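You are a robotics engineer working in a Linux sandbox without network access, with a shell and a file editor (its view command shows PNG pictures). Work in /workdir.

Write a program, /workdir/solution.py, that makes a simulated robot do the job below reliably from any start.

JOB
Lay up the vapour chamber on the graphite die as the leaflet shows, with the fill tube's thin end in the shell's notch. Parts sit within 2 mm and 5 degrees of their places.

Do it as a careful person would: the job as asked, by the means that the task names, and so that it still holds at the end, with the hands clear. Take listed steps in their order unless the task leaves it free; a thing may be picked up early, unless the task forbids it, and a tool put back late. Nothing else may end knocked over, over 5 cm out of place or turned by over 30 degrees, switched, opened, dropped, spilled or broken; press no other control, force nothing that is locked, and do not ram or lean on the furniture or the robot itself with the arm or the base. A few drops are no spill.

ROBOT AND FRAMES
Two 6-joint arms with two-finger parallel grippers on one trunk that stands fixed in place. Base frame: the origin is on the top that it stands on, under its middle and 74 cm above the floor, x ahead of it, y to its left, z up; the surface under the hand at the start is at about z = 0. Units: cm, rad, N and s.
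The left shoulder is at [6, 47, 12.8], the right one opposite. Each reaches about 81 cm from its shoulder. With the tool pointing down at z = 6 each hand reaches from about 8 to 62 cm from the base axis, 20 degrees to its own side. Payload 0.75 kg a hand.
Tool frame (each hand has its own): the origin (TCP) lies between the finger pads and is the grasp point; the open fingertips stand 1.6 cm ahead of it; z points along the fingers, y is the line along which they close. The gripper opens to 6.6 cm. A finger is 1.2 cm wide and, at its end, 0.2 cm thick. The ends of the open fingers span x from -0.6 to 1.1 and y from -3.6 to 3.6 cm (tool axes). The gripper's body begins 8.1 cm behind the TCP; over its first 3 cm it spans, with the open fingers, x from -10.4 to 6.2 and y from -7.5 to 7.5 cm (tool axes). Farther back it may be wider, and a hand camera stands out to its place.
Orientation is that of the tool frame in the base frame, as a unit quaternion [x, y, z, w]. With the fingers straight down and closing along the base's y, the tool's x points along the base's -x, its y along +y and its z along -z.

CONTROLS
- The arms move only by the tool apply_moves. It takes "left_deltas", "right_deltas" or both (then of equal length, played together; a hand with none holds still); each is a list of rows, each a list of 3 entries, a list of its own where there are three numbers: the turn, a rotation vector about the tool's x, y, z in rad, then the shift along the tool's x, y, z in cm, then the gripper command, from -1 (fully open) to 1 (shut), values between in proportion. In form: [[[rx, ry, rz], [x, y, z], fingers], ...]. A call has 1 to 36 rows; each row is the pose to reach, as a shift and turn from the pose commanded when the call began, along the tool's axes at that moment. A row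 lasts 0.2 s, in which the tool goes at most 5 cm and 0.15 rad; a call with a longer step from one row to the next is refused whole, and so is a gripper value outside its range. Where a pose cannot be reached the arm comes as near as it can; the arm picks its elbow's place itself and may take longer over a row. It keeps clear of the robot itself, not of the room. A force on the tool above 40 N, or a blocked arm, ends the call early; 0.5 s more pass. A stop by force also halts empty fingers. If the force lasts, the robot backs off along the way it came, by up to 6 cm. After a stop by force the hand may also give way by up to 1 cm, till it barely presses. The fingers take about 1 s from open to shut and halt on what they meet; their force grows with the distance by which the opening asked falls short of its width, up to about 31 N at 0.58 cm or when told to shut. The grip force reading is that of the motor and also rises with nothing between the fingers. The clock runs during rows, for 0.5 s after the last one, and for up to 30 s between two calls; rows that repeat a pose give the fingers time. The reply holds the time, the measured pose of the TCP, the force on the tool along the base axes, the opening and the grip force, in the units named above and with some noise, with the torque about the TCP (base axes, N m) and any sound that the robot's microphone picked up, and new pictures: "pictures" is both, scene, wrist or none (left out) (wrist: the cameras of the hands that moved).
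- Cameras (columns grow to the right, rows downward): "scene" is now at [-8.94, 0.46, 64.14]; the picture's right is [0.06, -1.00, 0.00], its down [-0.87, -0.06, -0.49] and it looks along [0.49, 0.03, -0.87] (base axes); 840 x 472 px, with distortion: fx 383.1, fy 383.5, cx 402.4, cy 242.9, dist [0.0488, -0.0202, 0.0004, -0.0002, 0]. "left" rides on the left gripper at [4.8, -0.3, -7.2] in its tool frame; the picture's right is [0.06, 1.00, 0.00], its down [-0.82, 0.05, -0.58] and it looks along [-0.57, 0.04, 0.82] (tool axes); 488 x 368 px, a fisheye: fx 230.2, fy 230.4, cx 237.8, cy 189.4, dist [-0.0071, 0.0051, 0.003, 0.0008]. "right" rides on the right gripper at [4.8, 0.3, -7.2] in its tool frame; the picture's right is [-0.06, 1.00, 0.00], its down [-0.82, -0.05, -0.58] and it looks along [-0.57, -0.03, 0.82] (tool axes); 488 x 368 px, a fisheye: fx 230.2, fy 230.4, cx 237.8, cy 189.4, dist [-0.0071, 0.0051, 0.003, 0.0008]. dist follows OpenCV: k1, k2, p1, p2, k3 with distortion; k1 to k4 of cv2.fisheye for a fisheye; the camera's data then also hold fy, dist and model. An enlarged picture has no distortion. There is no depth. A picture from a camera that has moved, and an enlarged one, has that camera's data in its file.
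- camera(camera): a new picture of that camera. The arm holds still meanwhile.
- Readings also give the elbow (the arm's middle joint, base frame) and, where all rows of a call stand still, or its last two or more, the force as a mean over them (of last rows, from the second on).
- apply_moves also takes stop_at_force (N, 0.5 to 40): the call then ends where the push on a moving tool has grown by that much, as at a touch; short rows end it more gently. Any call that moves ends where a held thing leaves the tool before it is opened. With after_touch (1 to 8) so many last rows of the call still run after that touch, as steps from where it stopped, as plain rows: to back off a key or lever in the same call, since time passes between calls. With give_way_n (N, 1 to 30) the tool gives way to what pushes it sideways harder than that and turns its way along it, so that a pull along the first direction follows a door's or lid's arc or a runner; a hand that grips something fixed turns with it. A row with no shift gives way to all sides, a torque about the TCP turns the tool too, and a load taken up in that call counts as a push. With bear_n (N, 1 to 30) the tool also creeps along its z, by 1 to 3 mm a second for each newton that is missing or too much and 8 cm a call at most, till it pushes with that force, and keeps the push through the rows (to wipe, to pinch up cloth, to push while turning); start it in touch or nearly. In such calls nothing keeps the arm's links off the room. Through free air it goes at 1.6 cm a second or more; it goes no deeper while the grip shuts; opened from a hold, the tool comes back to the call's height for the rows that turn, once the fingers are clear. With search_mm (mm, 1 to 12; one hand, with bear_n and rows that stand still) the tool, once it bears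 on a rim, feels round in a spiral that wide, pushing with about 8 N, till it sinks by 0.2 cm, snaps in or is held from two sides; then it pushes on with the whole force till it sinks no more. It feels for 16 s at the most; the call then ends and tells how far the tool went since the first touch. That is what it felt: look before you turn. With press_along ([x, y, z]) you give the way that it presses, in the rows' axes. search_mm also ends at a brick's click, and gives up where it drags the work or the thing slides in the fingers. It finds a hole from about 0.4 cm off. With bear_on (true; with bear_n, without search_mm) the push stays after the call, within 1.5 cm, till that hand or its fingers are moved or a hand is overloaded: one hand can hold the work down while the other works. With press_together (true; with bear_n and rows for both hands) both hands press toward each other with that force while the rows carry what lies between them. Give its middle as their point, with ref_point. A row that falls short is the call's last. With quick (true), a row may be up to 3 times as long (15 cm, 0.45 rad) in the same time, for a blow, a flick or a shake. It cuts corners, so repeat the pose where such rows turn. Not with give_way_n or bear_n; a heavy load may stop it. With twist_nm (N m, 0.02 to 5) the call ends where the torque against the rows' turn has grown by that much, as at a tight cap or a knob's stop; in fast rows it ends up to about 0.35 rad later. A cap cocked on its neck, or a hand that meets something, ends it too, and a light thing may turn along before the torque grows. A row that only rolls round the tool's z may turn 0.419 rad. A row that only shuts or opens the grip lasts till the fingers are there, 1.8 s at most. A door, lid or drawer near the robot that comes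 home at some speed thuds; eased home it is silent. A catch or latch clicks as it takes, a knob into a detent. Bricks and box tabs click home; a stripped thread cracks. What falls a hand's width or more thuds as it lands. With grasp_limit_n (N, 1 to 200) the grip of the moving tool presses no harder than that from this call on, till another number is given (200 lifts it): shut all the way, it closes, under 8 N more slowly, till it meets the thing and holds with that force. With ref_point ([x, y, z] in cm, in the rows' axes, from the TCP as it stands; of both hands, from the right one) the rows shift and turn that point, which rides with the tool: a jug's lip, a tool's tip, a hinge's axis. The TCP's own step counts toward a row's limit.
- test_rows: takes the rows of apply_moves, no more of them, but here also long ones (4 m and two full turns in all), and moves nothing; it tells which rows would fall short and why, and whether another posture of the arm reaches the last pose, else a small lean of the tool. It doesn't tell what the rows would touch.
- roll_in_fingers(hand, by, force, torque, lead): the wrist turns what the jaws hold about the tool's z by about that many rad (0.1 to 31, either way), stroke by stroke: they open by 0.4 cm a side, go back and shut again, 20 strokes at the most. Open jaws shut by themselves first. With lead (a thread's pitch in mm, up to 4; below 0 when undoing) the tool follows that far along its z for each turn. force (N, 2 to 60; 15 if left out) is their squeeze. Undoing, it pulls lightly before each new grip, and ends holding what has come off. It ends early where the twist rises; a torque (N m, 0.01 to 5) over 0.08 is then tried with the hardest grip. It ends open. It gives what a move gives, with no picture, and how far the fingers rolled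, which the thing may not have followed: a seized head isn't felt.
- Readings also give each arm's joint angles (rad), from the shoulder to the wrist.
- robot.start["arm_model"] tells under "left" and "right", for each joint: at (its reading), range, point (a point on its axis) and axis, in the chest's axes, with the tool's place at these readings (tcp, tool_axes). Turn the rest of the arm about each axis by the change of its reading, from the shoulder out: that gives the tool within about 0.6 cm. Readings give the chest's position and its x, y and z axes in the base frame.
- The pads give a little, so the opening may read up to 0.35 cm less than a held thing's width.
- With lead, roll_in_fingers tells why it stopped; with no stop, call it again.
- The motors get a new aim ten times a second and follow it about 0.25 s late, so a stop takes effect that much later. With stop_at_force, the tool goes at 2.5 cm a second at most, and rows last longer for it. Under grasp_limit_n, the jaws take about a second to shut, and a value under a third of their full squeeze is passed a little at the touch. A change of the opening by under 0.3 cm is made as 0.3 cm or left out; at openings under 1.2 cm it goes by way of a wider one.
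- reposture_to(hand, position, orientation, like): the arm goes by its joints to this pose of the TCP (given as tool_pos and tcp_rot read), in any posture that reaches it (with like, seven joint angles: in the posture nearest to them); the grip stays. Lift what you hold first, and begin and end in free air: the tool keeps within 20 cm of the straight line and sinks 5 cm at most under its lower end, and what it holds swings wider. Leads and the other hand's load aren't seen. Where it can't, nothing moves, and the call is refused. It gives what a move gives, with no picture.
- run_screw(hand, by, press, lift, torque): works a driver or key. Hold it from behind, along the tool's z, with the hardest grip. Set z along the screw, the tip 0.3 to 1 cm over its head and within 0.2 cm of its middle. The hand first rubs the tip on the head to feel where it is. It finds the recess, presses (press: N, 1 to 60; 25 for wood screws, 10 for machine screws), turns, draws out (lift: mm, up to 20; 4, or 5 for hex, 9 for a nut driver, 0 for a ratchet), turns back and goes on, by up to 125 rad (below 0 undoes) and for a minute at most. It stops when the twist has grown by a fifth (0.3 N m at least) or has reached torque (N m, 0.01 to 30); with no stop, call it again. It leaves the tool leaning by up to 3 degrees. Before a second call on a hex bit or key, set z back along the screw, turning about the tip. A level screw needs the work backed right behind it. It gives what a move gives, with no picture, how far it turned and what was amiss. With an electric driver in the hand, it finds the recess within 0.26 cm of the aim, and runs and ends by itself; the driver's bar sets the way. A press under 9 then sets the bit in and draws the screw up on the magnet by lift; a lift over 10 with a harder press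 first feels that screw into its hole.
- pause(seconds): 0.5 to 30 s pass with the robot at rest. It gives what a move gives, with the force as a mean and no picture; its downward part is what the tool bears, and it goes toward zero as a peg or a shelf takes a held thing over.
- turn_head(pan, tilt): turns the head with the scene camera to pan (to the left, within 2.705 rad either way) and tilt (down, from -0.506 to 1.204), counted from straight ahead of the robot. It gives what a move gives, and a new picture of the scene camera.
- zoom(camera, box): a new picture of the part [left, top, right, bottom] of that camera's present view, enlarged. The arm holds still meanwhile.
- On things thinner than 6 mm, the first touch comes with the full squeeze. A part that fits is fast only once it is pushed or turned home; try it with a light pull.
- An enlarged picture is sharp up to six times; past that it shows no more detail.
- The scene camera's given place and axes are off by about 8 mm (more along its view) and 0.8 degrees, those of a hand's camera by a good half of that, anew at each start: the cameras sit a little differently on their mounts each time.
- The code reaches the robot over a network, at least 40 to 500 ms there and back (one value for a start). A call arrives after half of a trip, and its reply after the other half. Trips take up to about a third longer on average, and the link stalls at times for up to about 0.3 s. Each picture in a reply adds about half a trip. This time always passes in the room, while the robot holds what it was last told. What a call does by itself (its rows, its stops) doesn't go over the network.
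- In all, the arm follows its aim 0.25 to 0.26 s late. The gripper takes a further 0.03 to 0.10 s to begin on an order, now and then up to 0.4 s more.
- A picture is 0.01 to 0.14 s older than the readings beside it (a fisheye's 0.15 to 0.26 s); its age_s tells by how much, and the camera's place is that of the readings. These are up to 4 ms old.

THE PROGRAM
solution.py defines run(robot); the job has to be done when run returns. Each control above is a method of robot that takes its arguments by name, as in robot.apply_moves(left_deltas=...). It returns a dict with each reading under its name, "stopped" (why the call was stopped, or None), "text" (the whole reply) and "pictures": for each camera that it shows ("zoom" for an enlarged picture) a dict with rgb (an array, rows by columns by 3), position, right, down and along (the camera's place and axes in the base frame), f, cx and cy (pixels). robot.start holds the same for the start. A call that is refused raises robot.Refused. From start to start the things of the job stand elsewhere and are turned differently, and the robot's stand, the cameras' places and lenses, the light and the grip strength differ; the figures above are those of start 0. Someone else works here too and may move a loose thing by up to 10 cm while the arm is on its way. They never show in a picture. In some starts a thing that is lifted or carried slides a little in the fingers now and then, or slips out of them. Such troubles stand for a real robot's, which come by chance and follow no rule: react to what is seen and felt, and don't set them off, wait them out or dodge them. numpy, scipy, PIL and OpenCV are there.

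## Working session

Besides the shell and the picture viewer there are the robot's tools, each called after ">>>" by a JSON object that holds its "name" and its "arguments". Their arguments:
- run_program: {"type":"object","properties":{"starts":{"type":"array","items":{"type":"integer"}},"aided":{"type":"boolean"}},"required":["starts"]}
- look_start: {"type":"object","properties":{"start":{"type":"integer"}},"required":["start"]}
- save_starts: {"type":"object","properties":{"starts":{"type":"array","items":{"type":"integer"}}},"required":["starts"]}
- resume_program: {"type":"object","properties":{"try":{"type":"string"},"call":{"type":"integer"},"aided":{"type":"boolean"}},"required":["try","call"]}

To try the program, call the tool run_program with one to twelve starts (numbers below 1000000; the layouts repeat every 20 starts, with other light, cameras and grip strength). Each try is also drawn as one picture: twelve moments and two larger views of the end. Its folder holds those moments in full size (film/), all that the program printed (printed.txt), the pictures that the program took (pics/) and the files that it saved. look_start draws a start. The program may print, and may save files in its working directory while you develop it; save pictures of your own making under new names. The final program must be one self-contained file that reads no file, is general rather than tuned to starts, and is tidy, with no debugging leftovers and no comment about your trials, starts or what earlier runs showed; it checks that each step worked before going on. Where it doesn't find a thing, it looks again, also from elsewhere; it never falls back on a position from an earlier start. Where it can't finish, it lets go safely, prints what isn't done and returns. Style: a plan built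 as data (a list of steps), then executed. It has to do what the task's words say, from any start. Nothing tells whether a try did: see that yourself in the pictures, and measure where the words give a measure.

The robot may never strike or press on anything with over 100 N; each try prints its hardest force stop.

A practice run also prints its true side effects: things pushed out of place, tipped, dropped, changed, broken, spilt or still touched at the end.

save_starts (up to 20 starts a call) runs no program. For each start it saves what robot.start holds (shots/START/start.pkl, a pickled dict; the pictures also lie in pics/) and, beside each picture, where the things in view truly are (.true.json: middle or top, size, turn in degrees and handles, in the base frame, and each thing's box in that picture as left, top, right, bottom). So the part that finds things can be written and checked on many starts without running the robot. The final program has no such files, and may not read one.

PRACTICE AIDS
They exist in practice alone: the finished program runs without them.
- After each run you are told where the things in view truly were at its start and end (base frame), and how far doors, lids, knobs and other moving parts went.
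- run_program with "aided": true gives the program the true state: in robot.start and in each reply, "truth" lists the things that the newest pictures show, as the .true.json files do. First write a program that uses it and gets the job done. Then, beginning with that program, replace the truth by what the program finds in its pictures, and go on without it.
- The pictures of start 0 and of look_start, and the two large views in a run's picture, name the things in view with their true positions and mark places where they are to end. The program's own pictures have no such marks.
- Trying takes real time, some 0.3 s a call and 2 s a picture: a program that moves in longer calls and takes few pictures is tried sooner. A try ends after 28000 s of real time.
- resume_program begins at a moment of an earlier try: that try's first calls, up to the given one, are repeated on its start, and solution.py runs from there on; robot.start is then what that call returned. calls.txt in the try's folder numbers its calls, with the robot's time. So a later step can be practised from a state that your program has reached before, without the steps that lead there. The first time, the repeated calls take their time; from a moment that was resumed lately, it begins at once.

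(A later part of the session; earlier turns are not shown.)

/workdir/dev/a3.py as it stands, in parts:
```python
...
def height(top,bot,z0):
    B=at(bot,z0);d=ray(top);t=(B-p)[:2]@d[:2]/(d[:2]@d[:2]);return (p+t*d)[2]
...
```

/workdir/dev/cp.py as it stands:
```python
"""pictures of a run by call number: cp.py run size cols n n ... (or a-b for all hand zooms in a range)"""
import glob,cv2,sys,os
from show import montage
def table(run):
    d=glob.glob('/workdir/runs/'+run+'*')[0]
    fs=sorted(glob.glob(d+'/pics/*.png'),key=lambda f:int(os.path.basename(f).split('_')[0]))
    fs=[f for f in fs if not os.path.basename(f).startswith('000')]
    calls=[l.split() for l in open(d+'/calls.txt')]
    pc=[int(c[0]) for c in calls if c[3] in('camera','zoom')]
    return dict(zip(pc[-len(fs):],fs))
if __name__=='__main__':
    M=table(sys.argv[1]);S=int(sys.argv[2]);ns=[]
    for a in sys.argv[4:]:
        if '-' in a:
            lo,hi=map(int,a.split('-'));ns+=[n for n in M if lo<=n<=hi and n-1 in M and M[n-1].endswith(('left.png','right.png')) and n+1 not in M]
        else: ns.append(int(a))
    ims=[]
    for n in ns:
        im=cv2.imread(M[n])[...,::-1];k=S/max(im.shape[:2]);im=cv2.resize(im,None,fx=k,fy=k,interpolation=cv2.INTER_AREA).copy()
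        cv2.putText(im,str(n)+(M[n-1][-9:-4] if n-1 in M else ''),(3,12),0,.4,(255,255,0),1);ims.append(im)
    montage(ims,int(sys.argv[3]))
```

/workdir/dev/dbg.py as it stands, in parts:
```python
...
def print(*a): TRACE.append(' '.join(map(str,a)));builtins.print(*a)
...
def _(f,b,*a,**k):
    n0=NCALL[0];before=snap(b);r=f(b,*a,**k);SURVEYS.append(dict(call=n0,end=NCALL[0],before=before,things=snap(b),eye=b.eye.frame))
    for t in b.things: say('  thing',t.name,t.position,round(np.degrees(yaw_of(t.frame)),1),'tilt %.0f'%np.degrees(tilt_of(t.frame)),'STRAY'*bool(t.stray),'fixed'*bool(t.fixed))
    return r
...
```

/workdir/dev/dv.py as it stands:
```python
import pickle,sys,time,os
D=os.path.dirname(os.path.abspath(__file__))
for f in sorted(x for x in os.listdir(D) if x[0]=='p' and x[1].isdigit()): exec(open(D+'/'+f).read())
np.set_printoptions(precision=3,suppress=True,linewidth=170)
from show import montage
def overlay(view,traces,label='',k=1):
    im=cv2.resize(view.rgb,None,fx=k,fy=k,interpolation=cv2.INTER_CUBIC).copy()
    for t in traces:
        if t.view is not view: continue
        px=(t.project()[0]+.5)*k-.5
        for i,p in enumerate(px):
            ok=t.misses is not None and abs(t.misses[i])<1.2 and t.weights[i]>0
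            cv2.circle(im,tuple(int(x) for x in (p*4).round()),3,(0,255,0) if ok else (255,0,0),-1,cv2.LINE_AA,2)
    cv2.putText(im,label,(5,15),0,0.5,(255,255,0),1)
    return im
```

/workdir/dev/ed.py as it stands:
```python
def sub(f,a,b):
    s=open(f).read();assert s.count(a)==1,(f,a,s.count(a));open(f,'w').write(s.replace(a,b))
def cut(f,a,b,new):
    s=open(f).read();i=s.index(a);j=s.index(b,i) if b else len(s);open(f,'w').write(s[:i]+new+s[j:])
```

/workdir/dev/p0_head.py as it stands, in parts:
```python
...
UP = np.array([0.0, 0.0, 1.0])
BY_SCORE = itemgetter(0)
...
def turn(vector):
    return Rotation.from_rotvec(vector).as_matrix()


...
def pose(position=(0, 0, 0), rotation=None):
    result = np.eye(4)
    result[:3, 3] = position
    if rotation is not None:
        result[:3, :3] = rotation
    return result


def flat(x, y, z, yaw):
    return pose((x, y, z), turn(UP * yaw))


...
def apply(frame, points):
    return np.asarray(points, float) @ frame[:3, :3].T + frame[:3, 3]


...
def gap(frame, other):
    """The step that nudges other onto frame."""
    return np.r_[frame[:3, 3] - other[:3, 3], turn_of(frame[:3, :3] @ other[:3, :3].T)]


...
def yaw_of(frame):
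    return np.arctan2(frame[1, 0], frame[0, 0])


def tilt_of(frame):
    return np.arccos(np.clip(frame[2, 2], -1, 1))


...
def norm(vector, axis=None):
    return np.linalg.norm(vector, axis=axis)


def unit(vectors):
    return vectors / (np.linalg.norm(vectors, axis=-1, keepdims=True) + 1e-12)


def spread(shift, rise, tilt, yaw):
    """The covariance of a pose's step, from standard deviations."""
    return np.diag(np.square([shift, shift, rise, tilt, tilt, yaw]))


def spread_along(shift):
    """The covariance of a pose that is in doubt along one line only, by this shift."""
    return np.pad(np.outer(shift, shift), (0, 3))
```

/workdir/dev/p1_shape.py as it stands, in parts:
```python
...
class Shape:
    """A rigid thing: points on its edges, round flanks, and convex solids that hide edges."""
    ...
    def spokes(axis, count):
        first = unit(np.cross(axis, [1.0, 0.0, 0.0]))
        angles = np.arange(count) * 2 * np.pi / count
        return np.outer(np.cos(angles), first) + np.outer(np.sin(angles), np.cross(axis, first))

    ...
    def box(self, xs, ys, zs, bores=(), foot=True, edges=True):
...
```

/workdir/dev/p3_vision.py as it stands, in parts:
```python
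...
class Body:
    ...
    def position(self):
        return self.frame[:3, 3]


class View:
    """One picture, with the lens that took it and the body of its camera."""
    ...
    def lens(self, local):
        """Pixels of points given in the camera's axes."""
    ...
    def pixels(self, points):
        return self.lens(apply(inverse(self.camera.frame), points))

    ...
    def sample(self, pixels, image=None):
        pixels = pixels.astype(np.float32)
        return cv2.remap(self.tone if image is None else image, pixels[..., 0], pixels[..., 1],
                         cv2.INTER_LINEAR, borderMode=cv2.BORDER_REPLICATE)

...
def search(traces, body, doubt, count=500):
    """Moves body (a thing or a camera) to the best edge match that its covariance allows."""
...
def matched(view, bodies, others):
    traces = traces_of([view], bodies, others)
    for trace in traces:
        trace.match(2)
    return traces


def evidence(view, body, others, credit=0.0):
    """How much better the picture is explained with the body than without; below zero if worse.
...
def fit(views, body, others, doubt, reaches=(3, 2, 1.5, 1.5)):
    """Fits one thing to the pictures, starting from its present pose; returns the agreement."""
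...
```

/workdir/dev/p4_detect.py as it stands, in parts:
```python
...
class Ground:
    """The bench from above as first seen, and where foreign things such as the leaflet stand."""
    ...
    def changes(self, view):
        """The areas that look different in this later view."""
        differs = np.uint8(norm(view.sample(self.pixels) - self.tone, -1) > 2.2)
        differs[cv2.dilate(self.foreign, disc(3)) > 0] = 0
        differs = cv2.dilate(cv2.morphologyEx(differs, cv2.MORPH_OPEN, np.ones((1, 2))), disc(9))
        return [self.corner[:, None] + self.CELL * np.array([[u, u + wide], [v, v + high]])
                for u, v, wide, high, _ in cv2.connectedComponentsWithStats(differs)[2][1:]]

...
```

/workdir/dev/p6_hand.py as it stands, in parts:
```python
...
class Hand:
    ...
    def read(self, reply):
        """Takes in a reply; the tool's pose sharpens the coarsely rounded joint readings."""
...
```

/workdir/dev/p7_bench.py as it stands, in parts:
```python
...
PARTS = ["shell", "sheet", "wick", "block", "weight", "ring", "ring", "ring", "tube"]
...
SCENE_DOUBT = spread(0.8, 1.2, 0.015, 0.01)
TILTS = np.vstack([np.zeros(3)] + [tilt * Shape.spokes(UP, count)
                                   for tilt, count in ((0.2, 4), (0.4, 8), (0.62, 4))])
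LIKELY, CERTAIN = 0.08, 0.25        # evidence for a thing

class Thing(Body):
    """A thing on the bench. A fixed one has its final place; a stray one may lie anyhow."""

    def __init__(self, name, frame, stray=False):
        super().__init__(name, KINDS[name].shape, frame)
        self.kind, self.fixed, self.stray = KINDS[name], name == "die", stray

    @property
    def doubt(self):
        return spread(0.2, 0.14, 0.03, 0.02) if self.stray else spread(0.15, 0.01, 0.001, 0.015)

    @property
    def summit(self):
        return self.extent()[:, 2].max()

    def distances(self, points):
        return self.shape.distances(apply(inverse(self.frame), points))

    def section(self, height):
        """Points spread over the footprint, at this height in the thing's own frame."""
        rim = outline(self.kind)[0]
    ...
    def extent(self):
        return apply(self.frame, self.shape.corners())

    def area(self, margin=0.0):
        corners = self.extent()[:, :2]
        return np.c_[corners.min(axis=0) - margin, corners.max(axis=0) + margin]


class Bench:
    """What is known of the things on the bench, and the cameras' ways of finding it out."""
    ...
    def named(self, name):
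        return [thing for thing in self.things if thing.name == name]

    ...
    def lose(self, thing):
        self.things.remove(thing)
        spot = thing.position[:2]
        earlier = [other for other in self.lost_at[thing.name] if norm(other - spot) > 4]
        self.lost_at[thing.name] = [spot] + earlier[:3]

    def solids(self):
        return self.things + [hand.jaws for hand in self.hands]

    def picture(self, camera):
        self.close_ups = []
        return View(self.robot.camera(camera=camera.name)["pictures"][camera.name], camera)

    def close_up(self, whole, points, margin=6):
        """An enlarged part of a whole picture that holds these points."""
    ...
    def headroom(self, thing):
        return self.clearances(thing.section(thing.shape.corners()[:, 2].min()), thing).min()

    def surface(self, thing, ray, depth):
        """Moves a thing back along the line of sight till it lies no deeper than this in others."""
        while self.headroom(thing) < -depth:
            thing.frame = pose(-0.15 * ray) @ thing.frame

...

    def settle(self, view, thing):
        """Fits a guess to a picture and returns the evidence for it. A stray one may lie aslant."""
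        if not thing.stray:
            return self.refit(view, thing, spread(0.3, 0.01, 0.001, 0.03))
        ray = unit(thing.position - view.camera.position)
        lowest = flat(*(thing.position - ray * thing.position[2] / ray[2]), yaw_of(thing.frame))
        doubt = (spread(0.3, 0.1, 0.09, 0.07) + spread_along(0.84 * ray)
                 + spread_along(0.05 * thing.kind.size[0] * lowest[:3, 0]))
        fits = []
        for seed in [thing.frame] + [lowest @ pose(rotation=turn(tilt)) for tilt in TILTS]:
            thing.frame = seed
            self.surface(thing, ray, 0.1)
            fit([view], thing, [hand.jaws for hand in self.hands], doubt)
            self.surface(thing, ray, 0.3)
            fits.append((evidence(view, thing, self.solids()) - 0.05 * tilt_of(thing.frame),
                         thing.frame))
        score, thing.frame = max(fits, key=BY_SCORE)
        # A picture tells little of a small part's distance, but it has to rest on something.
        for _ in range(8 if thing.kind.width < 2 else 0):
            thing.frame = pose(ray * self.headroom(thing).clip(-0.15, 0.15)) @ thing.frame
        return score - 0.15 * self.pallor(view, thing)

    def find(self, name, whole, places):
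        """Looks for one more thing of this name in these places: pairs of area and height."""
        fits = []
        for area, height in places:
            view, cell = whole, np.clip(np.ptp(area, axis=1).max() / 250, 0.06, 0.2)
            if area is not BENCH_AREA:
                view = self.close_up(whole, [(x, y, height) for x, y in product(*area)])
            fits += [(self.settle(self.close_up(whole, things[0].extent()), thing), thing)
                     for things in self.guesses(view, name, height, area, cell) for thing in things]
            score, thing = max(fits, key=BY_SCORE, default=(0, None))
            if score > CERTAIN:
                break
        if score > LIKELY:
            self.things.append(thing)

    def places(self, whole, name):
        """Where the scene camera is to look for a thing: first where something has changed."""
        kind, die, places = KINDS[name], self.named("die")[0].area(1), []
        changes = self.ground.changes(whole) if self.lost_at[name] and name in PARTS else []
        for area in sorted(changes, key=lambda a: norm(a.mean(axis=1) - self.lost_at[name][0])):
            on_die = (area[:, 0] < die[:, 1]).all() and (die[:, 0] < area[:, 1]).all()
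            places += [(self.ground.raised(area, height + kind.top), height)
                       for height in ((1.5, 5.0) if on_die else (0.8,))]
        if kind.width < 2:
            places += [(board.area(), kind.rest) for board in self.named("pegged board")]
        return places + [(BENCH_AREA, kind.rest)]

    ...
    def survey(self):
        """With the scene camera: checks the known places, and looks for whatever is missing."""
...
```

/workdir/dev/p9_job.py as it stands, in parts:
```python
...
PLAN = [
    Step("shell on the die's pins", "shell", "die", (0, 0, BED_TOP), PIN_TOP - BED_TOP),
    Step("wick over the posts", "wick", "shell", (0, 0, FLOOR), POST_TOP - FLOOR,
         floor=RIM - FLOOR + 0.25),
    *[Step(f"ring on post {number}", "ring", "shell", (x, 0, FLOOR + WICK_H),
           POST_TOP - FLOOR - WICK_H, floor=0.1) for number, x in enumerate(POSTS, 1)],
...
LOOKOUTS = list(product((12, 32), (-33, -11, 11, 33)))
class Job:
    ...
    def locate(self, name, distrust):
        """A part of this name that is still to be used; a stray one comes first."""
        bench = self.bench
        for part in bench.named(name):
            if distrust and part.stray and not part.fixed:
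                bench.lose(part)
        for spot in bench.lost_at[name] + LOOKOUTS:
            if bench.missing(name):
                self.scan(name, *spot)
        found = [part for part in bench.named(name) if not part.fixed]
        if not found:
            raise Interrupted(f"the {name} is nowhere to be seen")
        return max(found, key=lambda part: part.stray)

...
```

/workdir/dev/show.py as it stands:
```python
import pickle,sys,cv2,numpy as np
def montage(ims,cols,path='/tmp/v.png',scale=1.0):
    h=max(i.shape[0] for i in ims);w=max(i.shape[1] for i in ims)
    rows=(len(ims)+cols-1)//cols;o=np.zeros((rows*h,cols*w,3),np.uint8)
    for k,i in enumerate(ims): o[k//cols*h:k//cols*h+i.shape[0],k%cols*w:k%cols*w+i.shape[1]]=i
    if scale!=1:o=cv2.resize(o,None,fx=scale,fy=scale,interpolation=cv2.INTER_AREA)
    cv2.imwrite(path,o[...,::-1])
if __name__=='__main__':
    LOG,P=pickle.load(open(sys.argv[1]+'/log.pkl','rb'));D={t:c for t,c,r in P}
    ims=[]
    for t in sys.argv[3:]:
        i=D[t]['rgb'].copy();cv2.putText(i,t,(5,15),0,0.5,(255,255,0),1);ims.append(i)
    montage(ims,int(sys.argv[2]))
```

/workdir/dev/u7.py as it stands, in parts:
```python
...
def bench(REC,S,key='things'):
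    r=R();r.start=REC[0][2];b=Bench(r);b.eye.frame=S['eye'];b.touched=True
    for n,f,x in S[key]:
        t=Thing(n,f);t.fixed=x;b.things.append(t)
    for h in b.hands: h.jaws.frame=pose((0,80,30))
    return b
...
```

View /tmp/v.png

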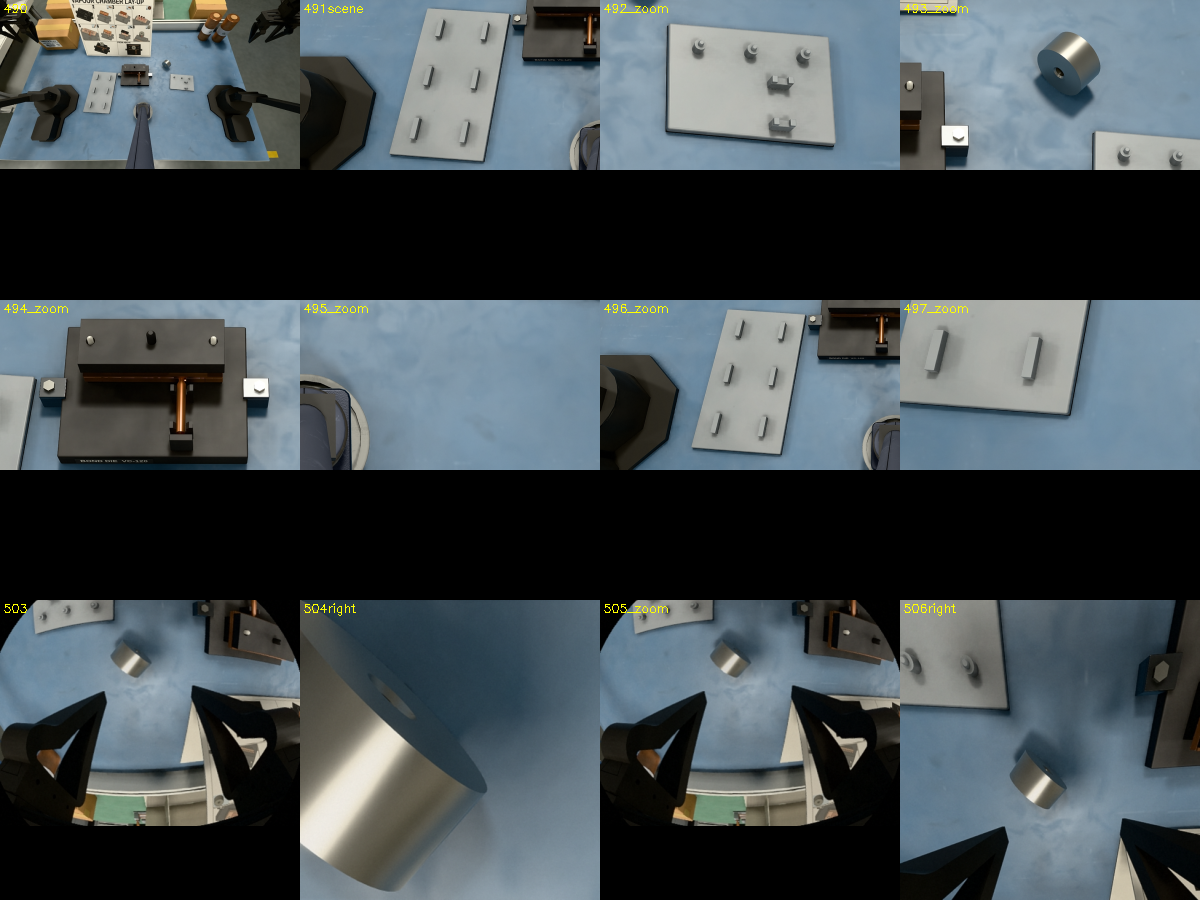

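>>> {"name": "save_starts", "arguments": {"starts": [52,53,58,60]}}

```text
shots/52: start.pkl, pics/000_scene.true.json, pics/000_right.true.json, pics/000_left.true.json
shots/53: start.pkl, pics/000_scene.true.json, pics/000_right.true.json, pics/000_left.true.json
shots/58: start.pkl, pics/000_scene.true.json, pics/000_right.true.json, pics/000_left.true.json
shots/60: start.pkl, pics/000_scene.true.json, pics/000_right.true.json, pics/000_left.true.json
```

```bash
cd /workdir/dev; mkdir -p old/c9; cp p[0-9]_*.py old/c9/; cat > rr.py <<'E'
"""replay of a clean run's pictures: Fake(run, call) serves camera/zoom calls from the run's pics; unknown zooms are cut from the best recorded picture"""
import glob,json,cv2,pickle,numpy as np
from cp import table
def load(f):
    j=json.load(open(f[:-4]+'.json'));j['rgb']=cv2.imread(f)[...,::-1].copy();return j
class Refused(Exception): pass
class Fake:
    Refused=Refused
    def __init__(s,run):
        s.M=table(run);s.start=pickle.load(open('/workdir/shots/%s/start.pkl'%run.split('start')[1],'rb'));s.n=0
    def camera(s,camera):
        s.n=min(n for n in s.M if n>s.n and s.M[n].endswith(camera+'.png'));return {'pictures':{camera:load(s.M[s.n])}}
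    def zoom(s,camera,box):
        s.n+=1;return {'pictures':{'zoom':load(s.M[s.n])}}
E
cat > x1.py <<'E'
exec(open('dv.py').read())
from rr import *
import sys
run=sys.argv[1]
R=Fake(run);b=Bench(R)
R.n=[n for n in R.M if R.M[n].endswith('scene.png')][0]-1
b.survey()
for t in b.things: print(t.name,t.position,np.degrees(yaw_of(t.frame)))
print(R.n,[n for n in R.M if R.M[n].endswith('scene.png')])
pickle.dump(dict(eye=b.eye.frame,things=[(t.name,t.frame) for t in b.things]),open('first_%s.pkl'%run,'wb'))
E
export OMP_NUM_THREADS=1 OPENBLAS_NUM_THREADS=1; for r in 52 53 58 60; do python3 x1.py 027_start$r | tail -13 | cut -c1-150 | sed -n '1p;8p;13p'; done
```

```text
die [24.852 -4.701  0.002] -89.95529863753596
weight [9.446 5.592 0.   ] -0.0011341659048308402
16 [7, 384]
die [29.229 -0.184  0.001] -90.4481339305499
weight [36.786 -7.706  0.   ] -0.0013987487575302998
16 [7, 232, 267, 513, 977, 1043, 1111, 1141, 1214, 1307, 1337]
die [24.497 -5.218  0.001] -90.15576391537354
weight [33.261  8.358  0.   ] -0.0003802215623711181
16 [7, 495]
die [23.935  4.704 -0.001] -90.69436736388057
weight [ 28.97  -12.946   0.   ] 0.007859502214652035
15 [7, 314, 353, 490, 614, 722, 761, 797, 833, 959, 997, 1035, 1201, 1400, 1531]
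```

```bash
cd /workdir/dev; cat >> rr.py <<'E'
class Loose(Fake):
    """serves the recorded zoom that holds the box most sharply, else enlarges the whole picture"""
    def camera(s,camera):
        r=Fake.camera(s,camera);s.whole=r['pictures'][camera];s.z=[];n=s.n+1
        while n in s.M and s.M[n].endswith('zoom.png'): s.z.append(load(s.M[n]));n+=1
        return r
    def zoom(s,camera,box):
        w=s.whole;V=s.View(w,None);c=np.array([[box[0],box[1]],[box[2],box[1]],[box[0],box[3]],[box[2],box[3]]],float);c=c.mean(0)+(c-c.mean(0))*0.75
        K=np.array([[w['f'],0,w['cx']],[0,w['fy'],w['cy']],[0,0,1]])
        u=(cv2.fisheye.undistortPoints if w['model']=='fisheye' else cv2.undistortPoints)(c[None],K,np.array(w['dist'],float)).reshape(-1,2)
        ok=[z for z in s.z if ((u*z['f']+[z['cx'],z['cy']]>0)&(u*z['f']+[z['cx'],z['cy']]<z['rgb'].shape[1::-1])).all()]
        if ok: return {'pictures':{'zoom':max(ok,key=lambda z:z['f'])}}
        H,W=w['rgb'].shape[:2];f=min(2.5*w['f'],0.7*min(np.array([W,H])/np.ptp(u,axis=0)));cx,cy=np.array([W,H])/2-f*u.mean(0)
        x,y=np.meshgrid((np.arange(W)-cx)/f,(np.arange(H)-cy)/f)
        return {'pictures':{'zoom':dict(rgb=V.sample(V.lens(np.dstack([x,y,np.ones_like(x)])),w['rgb']),f=f,cx=cx,cy=cy)}}
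E
cat > x2.py <<'E'
exec(open('dv.py').read())
from rr import *
def restore(run,nfixed,lost,at,first=None):
    R=Loose(run);R.View=View;b=Bench(R);F=pickle.load(open('first_%s.pkl'%run,'rb'));b.eye.frame=F['eye'];b.touched=True
    R.n=0;b.things=[Thing(n,f) for n,f in F['things']];b.ground=Ground(b.picture(b.eye),b.colour,b.things)
    for st in PLAN[:nfixed]:
        t=[t for t in b.named(st.part) if not t.fixed][0];t.frame=b.named(st.on)[0].frame@pose(st.seat);t.fixed=True
    t=[t for t in b.named(lost) if not t.fixed][0];t.frame=pose(at);b.lose(t)
    return R,b
IMS=[]
_s=Bench.settle
def settle(b,v,t):
    p=t.position.copy();t0=time.time();s=_s(b,v,t);mid=apply(t.frame,(0,0,t.kind.top/2))
    print('   fit',t.name,'from',p,'mid',mid,'tilt %.0f'%np.degrees(tilt_of(t.frame)),'%.3f'%s,'%.1fs'%(time.time()-t0))
    if s>0.03:
        im=overlay(v,matched(v,[t],b.solids()),'%.2f'%s);c=v.pixels(mid[None])[0].astype(int);r=int(v.focal[0]*t.kind.width/norm(mid-v.camera.position))
        IMS.append(cv2.resize(im[max(0,c[1]-r):c[1]+r,max(0,c[0]-r):c[0]+r],(220,220)));cv2.putText(IMS[-1],'%.2f'%s,(5,15),0,0.5,(255,255,0),1)
    return s
Bench.settle=settle
if __name__=='__main__':
  for run,nf,name,at,calls in [('027_start60',8,'weight',(28,-8,0),(490,614,722,761)),('027_start53',3,'ring',(29.2,-0.2,4),(232,267))]:
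    if len(sys.argv)>1 and sys.argv[1]!=name: continue
    for call in calls:
        R,b=restore(run,nf,name,at);R.n=call-1;w=b.picture(b.eye);print(run,call)
        b.find(name,w,b.places(w,name)[:2]);print('  ->',[(t.position,round(np.degrees(tilt_of(t.frame)))) for t in b.named(name) if t.stray])
  montage(IMS[:18],6)
E
export OMP_NUM_THREADS=1 OPENBLAS_NUM_THREADS=1; python3 x2.py
```

```text
027_start60 490
   fit weight from [ 28.309 -15.084   0.8  ] mid [ 28.483 -15.135   2.188] tilt 31 0.021 7.4s
   fit weight from [17.051 -1.065  1.5  ] mid [16.402 -1.188  3.035] tilt 8 -0.184 11.4s
   fit weight from [25.22  10.256  1.5  ] mid [25.208 10.246  2.874] tilt 3 -0.075 12.7s
   fit weight from [25.091 -0.615  1.5  ] mid [25.895 -0.576  1.41 ] tilt 2 -0.048 12.8s
   fit weight from [25.156  2.023  1.5  ] mid [25.021  2.026  2.949] tilt 3 0.006 12.4s
  -> []
027_start60 614
   fit weight from [ 28.309 -15.084   0.8  ] mid [ 28.483 -15.131   2.203] tilt 31 0.023 7.5s
   fit weight from [17.051 -1.001  1.5  ] mid [16.353 -1.188  3.13 ] tilt 8 -0.220 11.7s
   fit weight from [25.284 10.256  1.5  ] mid [26.159 10.522  1.221] tilt 3 -0.046 12.3s
   fit weight from [25.091 -0.615  1.5  ] mid [25.868 -0.575  1.448] tilt 2 -0.047 10.2s
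   fit weight from [25.156  2.023  1.5  ] mid [25.028  2.001  2.899] tilt 3 0.013 10.5s
  -> []
027_start60 722
   fit weight from [ 28.309 -15.084   0.8  ] mid [ 28.511 -15.148   2.126] tilt 31 0.024 5.1s
   fit weight from [17.051 -1.065  1.5  ] mid [16.354 -1.191  3.144] tilt 8 -0.219 8.8s
   fit weight from [25.284 10.256  1.5  ] mid [26.215 10.569  1.118] tilt 2 -0.045 8.2s
   fit weight from [25.091 -0.615  1.5  ] mid [25.878 -0.576  1.441] tilt 2 -0.050 8.6s
   fit weight from [25.156  2.023  1.5  ] mid [25.949  2.007  1.372] tilt 2 0.014 9.6s
  -> []
027_start60 761
   fit weight from [ 28.309 -15.084   0.8  ] mid [ 28.434 -15.111   2.274] tilt 31 0.039 5.5s
   fit weight from [16.986 -1.001  1.5  ] mid [16.351 -1.196  3.122] tilt 8 -0.224 11.5s
   fit weight from [25.22  10.256  1.5  ] mid [26.245 10.597  1.071] tilt 2 -0.046 10.5s
   fit weight from [25.091 -0.615  1.5  ] mid [25.891 -0.579  1.418] tilt 2 -0.050 8.5s
   fit weight from [25.156  2.023  1.5  ] mid [25.876  2.008  1.486] tilt 2 0.014 11.9s
  -> []
027_start53 232
   fit ring from [25.419 -2.94   1.5  ] mid [24.82  -2.921  3.012] tilt 13 -0.051 6.4s
   fit ring from [27.332  5.466  1.5  ] mid [26.752  5.257  4.694] tilt 24 -0.108 5.7s
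   fit ring from [30.818  2.664  1.5  ] mid [28.906  2.645  4.653] tilt 2 0.182 6.6s
   fit ring from [29.314  3.826  1.5  ] mid [26.299  3.603  4.901] tilt 44 -0.146 6.8s
   fit ring from [25.295  5.184  5.   ] mid [26.851  5.259  4.593] tilt 16 -0.093 6.8s
   fit ring from [23.487 -2.691  5.   ] mid [24.821 -2.92   3.015] tilt 13 -0.052 6.0s
   fit ring from [24.843 -4.95   5.   ] mid [26.675 -5.482  3.009] tilt 25 -0.105 6.2s
   fit ring from [29.942  3.441  5.   ] mid [28.997  2.582  4.503] tilt 21 -0.001 3.9s
  -> [(array([28.906,  2.651,  4.453]), 2)]
027_start53 267
   fit ring from [27.332  5.466  1.5  ] mid [26.76   5.283  4.501] tilt 10 -0.027 6.4s
   fit ring from [25.419 -2.94   1.5  ] mid [24.974 -2.94   2.615] tilt 2 -0.068 5.1s
   fit ring from [30.818  2.664  1.5  ] mid [28.906  2.646  4.653] tilt 2 0.186 7.2s
   fit ring from [29.314  3.826  1.5  ] mid [27.373  3.64   4.411] tilt 12 -0.040 6.5s
   fit ring from [25.295  5.184  5.   ] mid [26.918  5.271  4.424] tilt 9 -0.030 6.2s
   fit ring from [23.487 -2.691  5.   ] mid [25.29  -2.587  4.104] tilt 47 -0.060 6.7s
   fit ring from [24.843 -4.886  5.   ] mid [26.676 -5.485  3.017] tilt 25 -0.112 6.1s
   fit ring from [29.878  3.506  5.   ] mid [28.908  2.646  4.656] tilt 1 0.188 4.9s
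  -> [(array([28.905,  2.647,  4.456]), 1)]
```

```bash
cd /workdir/dev; export OMP_NUM_THREADS=1 OPENBLAS_NUM_THREADS=1; cat > x3.py <<'E'
__name__='x';exec(open('x2.py').read())
import cProfile,pstats
R,b=restore('027_start53',3,'ring',(29.2,-0.2,4));R.n=231;w=b.picture(b.eye)
cProfile.run("b.find('ring',w,b.places(w,'ring')[:1])",'/tmp/prof')
pstats.Stats('/tmp/prof').sort_stats('cumtime').print_stats(16)
E
python3 x3.py | tail -24 | cut -c1-130
```

```text
         4750744 function calls (4750718 primitive calls) in 30.443 seconds

   Ordered by: cumulative time
   List reduced from 343 to 16 due to restriction <16>

   ncalls  tottime  percall  cumtime  percall filename:lineno(function)
        1    0.000    0.000   30.443   30.443 {built-in method builtins.exec}
        1    0.000    0.000   30.443   30.443 <string>:1(<module>)
        1    0.000    0.000   30.436   30.436 <string>:162(find)
        4    0.000    0.000   30.377    7.594 <string>:12(settle)
        4    0.005    0.001   30.363    7.591 <string>:140(settle)
       72    0.012    0.000   18.711    0.260 <string>:257(evidence)
      205    0.012    0.000   18.529    0.090 <string>:250(matched)
     2077    0.605    0.000   16.202    0.008 <string>:101(__init__)
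      421    0.019    0.000   16.129    0.038 <string>:167(traces_of)
    24908    6.226    0.000   12.145    0.000 <string>:82(hides)
       72    0.004    0.000    8.194    0.114 <string>:276(fit)
       72    0.156    0.002    6.396    0.089 <string>:202(search)
   429822    6.121    0.000    6.121    0.000 {method 'reduce' of 'numpy.ufunc' objects}
      720    2.152    0.003    6.048    0.008 <string>:219(scores)
     1912    0.012    0.000    3.416    0.002 <string>:118(headroom)
      144    0.018    0.000    3.394    0.024 <string>:121(surface)
```

```bash
cd /workdir/dev; python3 - <<'E'
import glob,re,numpy as np
rows=[]
for f in sorted(glob.glob('../runs/02[2-6]*/trace.txt')):
    L=open(f).read().split('\n');part=None;seq=[]
    for i,l in enumerate(L):
        if 'PLACE' in l: part=l.split('PLACE')[1].split()[0];seq=[]
        m=re.search(r'MISS \[(.*?)\] mm \[(.*?)\]',l)
        if m: seq.append((np.array(m[1].split(),float),np.array(m[2].split(),float)))
        if 'lower True' in l and seq:
            v=[x for x in L[i:i+12] if 'VERIFY' in x]
            p,r=seq[-1];rows.append((part,p[2],np.hypot(*p[:2]),np.hypot(*r[:2]),bool(v) and 'True' in v[0],f.split('/')[2],np.hypot(*seq[-2][0][:2])))
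R=[r for r in rows if r[0]=='ring'];print(len(R))
for r in sorted(R,key=lambda r:-r[3])[:26]: print('z %.1f aside %.1f tilt %.1f'%r[1:4],r[4],r[5],'before aside %.1f'%r[6])
print('fails',[(r[0],round(r[1],1),round(r[2],1),round(r[3],1),r[5]) for r in rows if not r[4]])
for p in set(r[0] for r in rows): print(p,np.percentile([r[3] for r in rows if r[0]==p],[50,90,100]).round(1))
E
grep -A22 "PLACE ring on post 2" ../runs/026_start42/trace.txt | cut -c1-220 | sed 's/innov.*hold/hold/' | head -30
```

```text
75
z 4.6 aside 1.0 tilt 10.3 True 026_start42 before aside 1.4
z 4.4 aside 0.1 tilt 9.4 True 024_start33 before aside 0.6
z 3.3 aside 0.5 tilt 8.8 True 024_start27 before aside 0.8
z 4.4 aside 0.9 tilt 8.3 True 024_start28 before aside 1.4
z 2.9 aside 0.2 tilt 8.0 True 026_start50 before aside 0.5
z 2.9 aside 0.4 tilt 7.7 True 026_start43 before aside 0.4
z 2.7 aside 0.3 tilt 6.9 True 024_start38 before aside 0.4
z 3.6 aside 1.0 tilt 4.1 True 026_start48 before aside 0.2
z 3.3 aside 0.3 tilt 3.8 True 026_start50 before aside 0.4
z 3.8 aside 0.3 tilt 2.9 True 024_start26 before aside 0.5
z 3.5 aside 0.3 tilt 2.7 True 024_start35 before aside 0.4
z 3.3 aside 0.3 tilt 2.6 True 026_start50 before aside 0.4
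z 2.1 aside 0.2 tilt 2.6 True 024_start28 before aside 0.3
z 5.1 aside 0.4 tilt 2.1 True 026_start46 before aside 0.8
z 0.9 aside 0.5 tilt 2.1 True 026_start51 before aside 0.6
z 1.8 aside 0.3 tilt 1.6 True 024_start22 before aside 0.7
z 2.0 aside 0.4 tilt 1.4 True 026_start42 before aside 0.7
z 2.4 aside 0.9 tilt 1.2 True 024_start30 before aside 0.3
z 2.7 aside 0.4 tilt 1.1 True 024_start28 before aside 0.6
z 0.8 aside 0.3 tilt 1.1 True 024_start38 before aside 0.1
z 2.5 aside 0.6 tilt 1.1 True 026_start42 before aside 0.8
z 3.3 aside 0.4 tilt 1.0 True 024_start32 before aside 0.6
z 2.1 aside 0.0 tilt 1.0 True 026_start49 before aside 0.2
z 3.2 aside 0.2 tilt 0.9 True 026_start41 before aside 0.4
z 2.9 aside 0.3 tilt 0.9 True 024_start38 before aside 0.5
z 1.9 aside 0.5 tilt 0.9 True 026_start51 before aside 1.1
fails []
closing [1.3 3.7 4. ]
shell [0.5 0.9 1.5]
wick [0.4 0.7 0.9]
ring [ 0.6  4.  10.3]
fill [0.4 0.7 1. ]
pressure [0.7 1.2 1.8]
[182 273] PLACE ring on post 2 [30.86  0.1   3.8 ]
[183 275]    shift 7.54 [ 1.2  0.5 79.9] mm [ 0.6 -0.5  0.1] deg F [-0.6, 0.6, -5.9]
[187 280] look r [29.01  0.74  9.45] hold [-0.    0.   -0.26] d [ 0.3  0.  -0.2] mm [ 0.3 -0.3  0. ] deg MISS [-18.6   6.4  59.2] mm
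[189 286]    stroke [-0.8 -0.6 -0.3] mm [-0.2  0.1  0.2] deg
[192 287] look r [30.87  0.03  5.3 ] hold [-0.    0.   -0.27] d [ 0.   0.  -0.1] mm [0.2 0.1 0. ] deg MISS [ 0.  -0.6 17.7] mm [-0.6 -0.   0.1
[193 291]    stroke [-0.4 -0.6  0.3] mm [ 0.1  0.  -0.1] deg
[194 293]    stroke [2.  0.6 3. ] mm [ 0.3 -0.2  0.2] deg
[195 295]    stroke [-0.8 -0.1 -1.1] mm [ 0.  -0.  -0.3] deg
[196 297]    stroke [-1.5 -0.5 -1.4] mm [-0.2  0.2  0. ] deg
[197 299]    stroke [-0.8 -0.1 -0.6] mm [-0.2  0.1 -0.1] deg
[198 301]    stroke [ 1.   1.7 -1. ] mm [ 0.2 -0.2  0.1] deg
[199 303]    stroke [ 0.2  0.6 -1.1] mm [-0.1  0.   0.1] deg
[202 304] look r [30.85  0.1   4.21] hold [-0.   -0.   -0.26] d [-0.  -0.   0.2] mm [-0.1  0.5  0. ] deg MISS [-0.1  0.1  6.7] mm [-0.6  0.5  0.1] deg 7.6s
[203 307]    shift -0.34 [ 1.3  0.4 -0.7] mm [ 0.2 -0.2  0. ] deg F [-0.1, -1.0, 2.6]
[206 309] look r [30.97  0.18  4.16] hold [-0.    0.   -0.27] d [ 0.   0.  -0.2] mm [-0.1 -0.   0. ] deg MISS [1.1 0.8 6.3] mm [-0.3  0.4  0.1] deg 17.7s
[207 314]    wiggle [-0.11 -0.08 -0.3 ] [-0.2  0.7 -1.9] mm [ 0.4 -0.3  0. ] deg F [6.6, 11.5, -0.7]
[210 316] look r [30.9   0.18  3.9 ] hold [ 0.19 -0.   -0.37] d [ 1.9 -0.  -0.9] mm [ 0.3 10.  -0. ] deg MISS [-0.3 -1.   4.6] mm [-9.5  4.   0.2] deg 13.6s
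[210 316]   lower True
[210 316] LET GO [30.83  0.    4.26]
[212 320]    grip 2.5 -> 2.54 0.1 [0.  0.6 0.9] mm [ 0.1 -0.1  0. ] deg
[213 322]    shift 3.85 [ 1.   0.7 38. ] mm [ 0.  -0.2 -0. ] deg F [-0.1, 1.1, -6.7]
[215 324]    grip 6.6 -> 6.55 0.1 [0.5 1.2 2.3] mm [ 0.3 -0.1 -0.1] deg
[218 325] look r [31.06  0.46  8.04] innov [0.1 0.2 0.2] mm [0.1 0.1 0. ] deg  shel:0.44 wick:0.23 ring:0.76 ring:0.21  6.7s
```

```bash
cd /workdir/dev; cat ../runs/027_start52/printed.txt ../runs/027_start58/printed.txt; python3 cp.py 027_start52 240 6 355-425; cp /tmp/v.png /tmp/v1.png;  python3 cp.py 027_start58 240 6 465-545; python3 -c "
import cv2,numpy as np
cv2.imwrite('/tmp/v.png',np.vstack([cv2.imread('/tmp/v1.png'),cv2.imread('/tmp/v.png')]))"
```

```text
closing sheet on the pins: the sheet is not on its seat
The lay-up is done.
ring weight on the block's peg: the weight is not on its seat
The lay-up is done.
```

View /tmp/v.png

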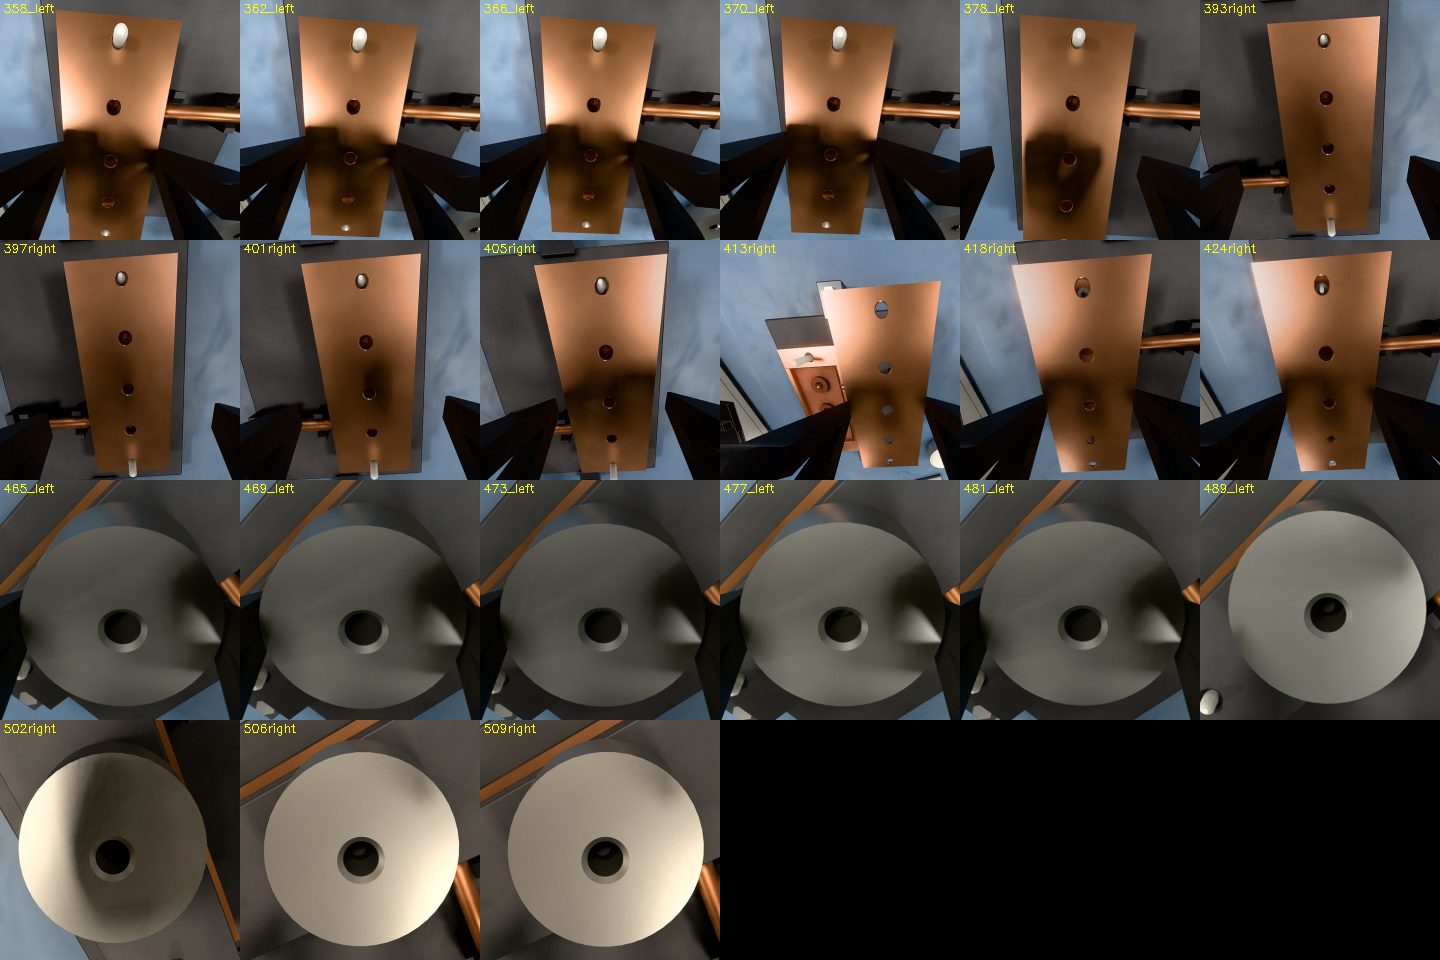

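```bash
cd /workdir/dev; cat ed.py; cat > /tmp/e.py <<'E'
from ed import *
f='p7_bench.py'
sub(f,'''TILTS = np.vstack([np.zeros(3)] + [tilt * Shape.spokes(UP, count)
                                   for tilt, count in ((0.2, 4), (0.4, 8), (0.62, 4))])
''','''# How a stray part may lie: pairs of a tilt and the number of its directions to try.
SLANTS = [(0, 1), (0.2, 4), (0.4, 8), (0.62, 4)]
ON_RIM = [(0.85, 9), (1.2, 9), (np.pi / 2, 9)]
''')
sub(f,'''    @property
    def summit(self):''','''    @property
    def centre(self):
        return apply(self.frame, UP * self.kind.top / 2)

    @property
    def summit(self):''')
sub(f,'''    def area(self, margin=0.0):''','''    def slants(self, ray):
        """The poses in which it may lie, where this line of sight through it meets the bench."""
        half = UP * self.kind.top / 2
        lowest = flat(*(self.centre - ray * (self.centre - half)[2] / ray[2]), yaw_of(self.frame))
        return [lowest @ pose(rotation=turn(tilt * spoke)) @ pose(-half)
                for tilt, count in SLANTS + ([] if self.kind.period else ON_RIM)
                for spoke in Shape.spokes(UP, count)]

    def area(self, margin=0.0):''')
sub(f,'''        spot = thing.position[:2]
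        earlier = [other for other in self.lost_at[thing.name] if norm(other - spot) > 4]
        self.lost_at[thing.name] = [spot] + earlier[:3]
''','''        earlier = [frame for frame in self.lost_at[thing.name]
                   if norm(gap(frame, thing.frame)[:2]) > 4]
        self.lost_at[thing.name] = [thing.frame] + earlier[:3]
''')
sub(f,'''        while self.headroom(thing) < -depth:
''','''        while ray[2] < 0 and self.headroom(thing) < -depth:
''')
cut(f,'''        ray = unit(thing.position - view.camera.position)
        lowest = flat(''','''        # A picture tells little''','''        ray, fits = unit(thing.centre - view.camera.position), []
        doubt = (spread(0.3, 0.1, 0.09, 0.07) + spread_along(0.84 * ray)
                 + spread_along(0.05 * thing.kind.size[0] * thing.frame[:3, 0]))
        for seed in [thing.frame] + thing.slants(ray):
            thing.frame = seed
            self.surface(thing, ray, 0.1)
            score = fit([view], thing, [hand.jaws for hand in self.hands], doubt)
            self.surface(thing, ray, 0.3)
            if not self.is_double(view, thing):
                fits.append((score, thing.frame))

        def merit(frame):
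            thing.frame = frame
            return evidence(view, thing, self.solids()) - 0.05 * tilt_of(frame), frame

        score, thing.frame = max((merit(frame) for _, frame in sorted(fits, key=BY_SCORE)[-18:]),
                                 key=BY_SCORE, default=(-1, thing.frame))
''')
sub(f,'''    def settle(self, view, thing):''','''    def is_double(self, view, thing):
        """Whether a thing merely stands in the line of sight to a known one of its name."""
        ray = unit(thing.centre - view.camera.position)
        return any(norm(np.cross(ray, other.centre - thing.centre)) < 0.17
                   for other in self.named(thing.name) if other is not thing)

    def settle(self, view, thing):''')
sub(f,'''        """Looks for one more thing of this name in these places: pairs of area and height."""
        fits = []
''','''        """Looks for one more thing of this name in these places: pairs of area and height.

        A part is also looked for right where it was lost.
        """
        lost = [Thing(name, frame, stray=True) for frame in self.lost_at[name] if name in PARTS]
        fits = [(self.settle(self.close_up(whole, thing.extent(), 12), thing), thing)
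                for thing in lost if self.headroom(thing) < 1.5]
''')
sub(f,'''        for area in sorted(changes, key=lambda a: norm(a.mean(axis=1) - self.lost_at[name][0])):
''','''        changes.sort(key=lambda area: norm(area.mean(axis=1) - self.lost_at[name][0][:2, 3]))
        for area in changes:
''')
f='p9_job.py'
sub(f,'for spot in bench.lost_at[name] + LOOKOUTS:','for spot in [frame[:2, 3] for frame in bench.lost_at[name]] + LOOKOUTS:')
E
python3 /tmp/e.py; export OMP_NUM_THREADS=1 OPENBLAS_NUM_THREADS=1; python3 x2.py
```

```text
def sub(f,a,b):
    s=open(f).read();assert s.count(a)==1,(f,a,s.count(a));open(f,'w').write(s.replace(a,b))
def cut(f,a,b,new):
    s=open(f).read();i=s.index(a);j=s.index(b,i) if b else len(s);open(f,'w').write(s[:i]+new+s[j:])
027_start60 490
   fit weight from [ 28.309 -15.084   0.8  ] mid [ 28.483 -15.135   2.188] tilt 31 0.021 7.4s
   fit weight from [17.051 -1.065  1.5  ] mid [16.402 -1.188  3.035] tilt 8 -0.184 11.4s
   fit weight from [25.22  10.256  1.5  ] mid [25.208 10.246  2.874] tilt 3 -0.075 12.5s
   fit weight from [25.091 -0.615  1.5  ] mid [25.895 -0.576  1.41 ] tilt 2 -0.048 11.7s
   fit weight from [25.156  2.023  1.5  ] mid [25.021  2.026  2.949] tilt 3 0.006 11.1s
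  -> []
027_start60 614
   fit weight from [ 28.309 -15.084   0.8  ] mid [ 28.483 -15.131   2.203] tilt 31 0.023 6.7s
   fit weight from [17.051 -1.001  1.5  ] mid [16.353 -1.188  3.13 ] tilt 8 -0.220 10.6s
   fit weight from [25.284 10.256  1.5  ] mid [26.159 10.522  1.221] tilt 3 -0.046 12.3s
   fit weight from [25.091 -0.615  1.5  ] mid [25.868 -0.575  1.448] tilt 2 -0.047 12.8s
   fit weight from [25.156  2.023  1.5  ] mid [25.028  2.001  2.899] tilt 3 0.013 12.7s
  -> []
027_start60 722
   fit weight from [ 28.309 -15.084   0.8  ] mid [ 28.511 -15.148   2.126] tilt 31 0.024 5.2s
   fit weight from [17.051 -1.065  1.5  ] mid [16.354 -1.191  3.144] tilt 8 -0.219 11.0s
   fit weight from [25.284 10.256  1.5  ] mid [26.215 10.569  1.118] tilt 2 -0.045 12.9s
   fit weight from [25.091 -0.615  1.5  ] mid [25.878 -0.576  1.441] tilt 2 -0.050 10.3s
   fit weight from [25.156  2.023  1.5  ] mid [25.949  2.007  1.372] tilt 2 0.014 10.6s
  -> []
027_start60 761
   fit weight from [ 28.309 -15.084   0.8  ] mid [ 28.434 -15.111   2.274] tilt 31 0.039 7.4s
   fit weight from [16.986 -1.001  1.5  ] mid [16.351 -1.196  3.122] tilt 8 -0.224 9.3s
   fit weight from [25.22  10.256  1.5  ] mid [26.245 10.597  1.071] tilt 2 -0.046 10.8s
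   fit weight from [25.091 -0.615  1.5  ] mid [25.891 -0.579  1.418] tilt 2 -0.050 9.4s
   fit weight from [25.156  2.023  1.5  ] mid [25.876  2.008  1.486] tilt 2 0.014 10.7s
  -> []
027_start53 232
   fit ring from [25.419 -2.94   1.5  ] mid [24.82  -2.921  3.012] tilt 13 -0.051 6.2s
   fit ring from [27.332  5.466  1.5  ] mid [26.752  5.257  4.694] tilt 24 -0.108 7.3s
   fit ring from [30.818  2.664  1.5  ] mid [28.906  2.645  4.653] tilt 2 0.182 6.4s
   fit ring from [29.314  3.826  1.5  ] mid [26.299  3.603  4.901] tilt 44 -0.146 4.6s
   fit ring from [25.295  5.184  5.   ] mid [26.851  5.259  4.593] tilt 16 -0.093 5.8s
   fit ring from [23.487 -2.691  5.   ] mid [24.821 -2.92   3.015] tilt 13 -0.052 5.8s
   fit ring from [24.843 -4.95   5.   ] mid [26.675 -5.482  3.009] tilt 25 -0.105 5.3s
   fit ring from [29.942  3.441  5.   ] mid [28.997  2.582  4.503] tilt 21 -0.001 3.5s
  -> [(array([28.906,  2.651,  4.453]), 2)]
027_start53 267
   fit ring from [27.332  5.466  1.5  ] mid [26.76   5.283  4.501] tilt 10 -0.027 4.9s
   fit ring from [25.419 -2.94   1.5  ] mid [24.974 -2.94   2.615] tilt 2 -0.068 4.5s
   fit ring from [30.818  2.664  1.5  ] mid [28.906  2.646  4.653] tilt 2 0.186 4.2s
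   fit ring from [29.314  3.826  1.5  ] mid [27.373  3.64   4.411] tilt 12 -0.040 5.1s
   fit ring from [25.295  5.184  5.   ] mid [26.918  5.271  4.424] tilt 9 -0.030 5.2s
   fit ring from [23.487 -2.691  5.   ] mid [25.29  -2.587  4.104] tilt 47 -0.060 6.2s
   fit ring from [24.843 -4.886  5.   ] mid [26.676 -5.485  3.017] tilt 25 -0.112 5.0s
   fit ring from [29.878  3.506  5.   ] mid [28.908  2.646  4.656] tilt 1 0.188 4.6s
  -> [(array([28.905,  2.647,  4.456]), 1)]Traceback (most recent call last):
  File "/tmp/e.py", line 1, in <module>
    from ed import *
ModuleNotFoundError: No module named 'ed'
```

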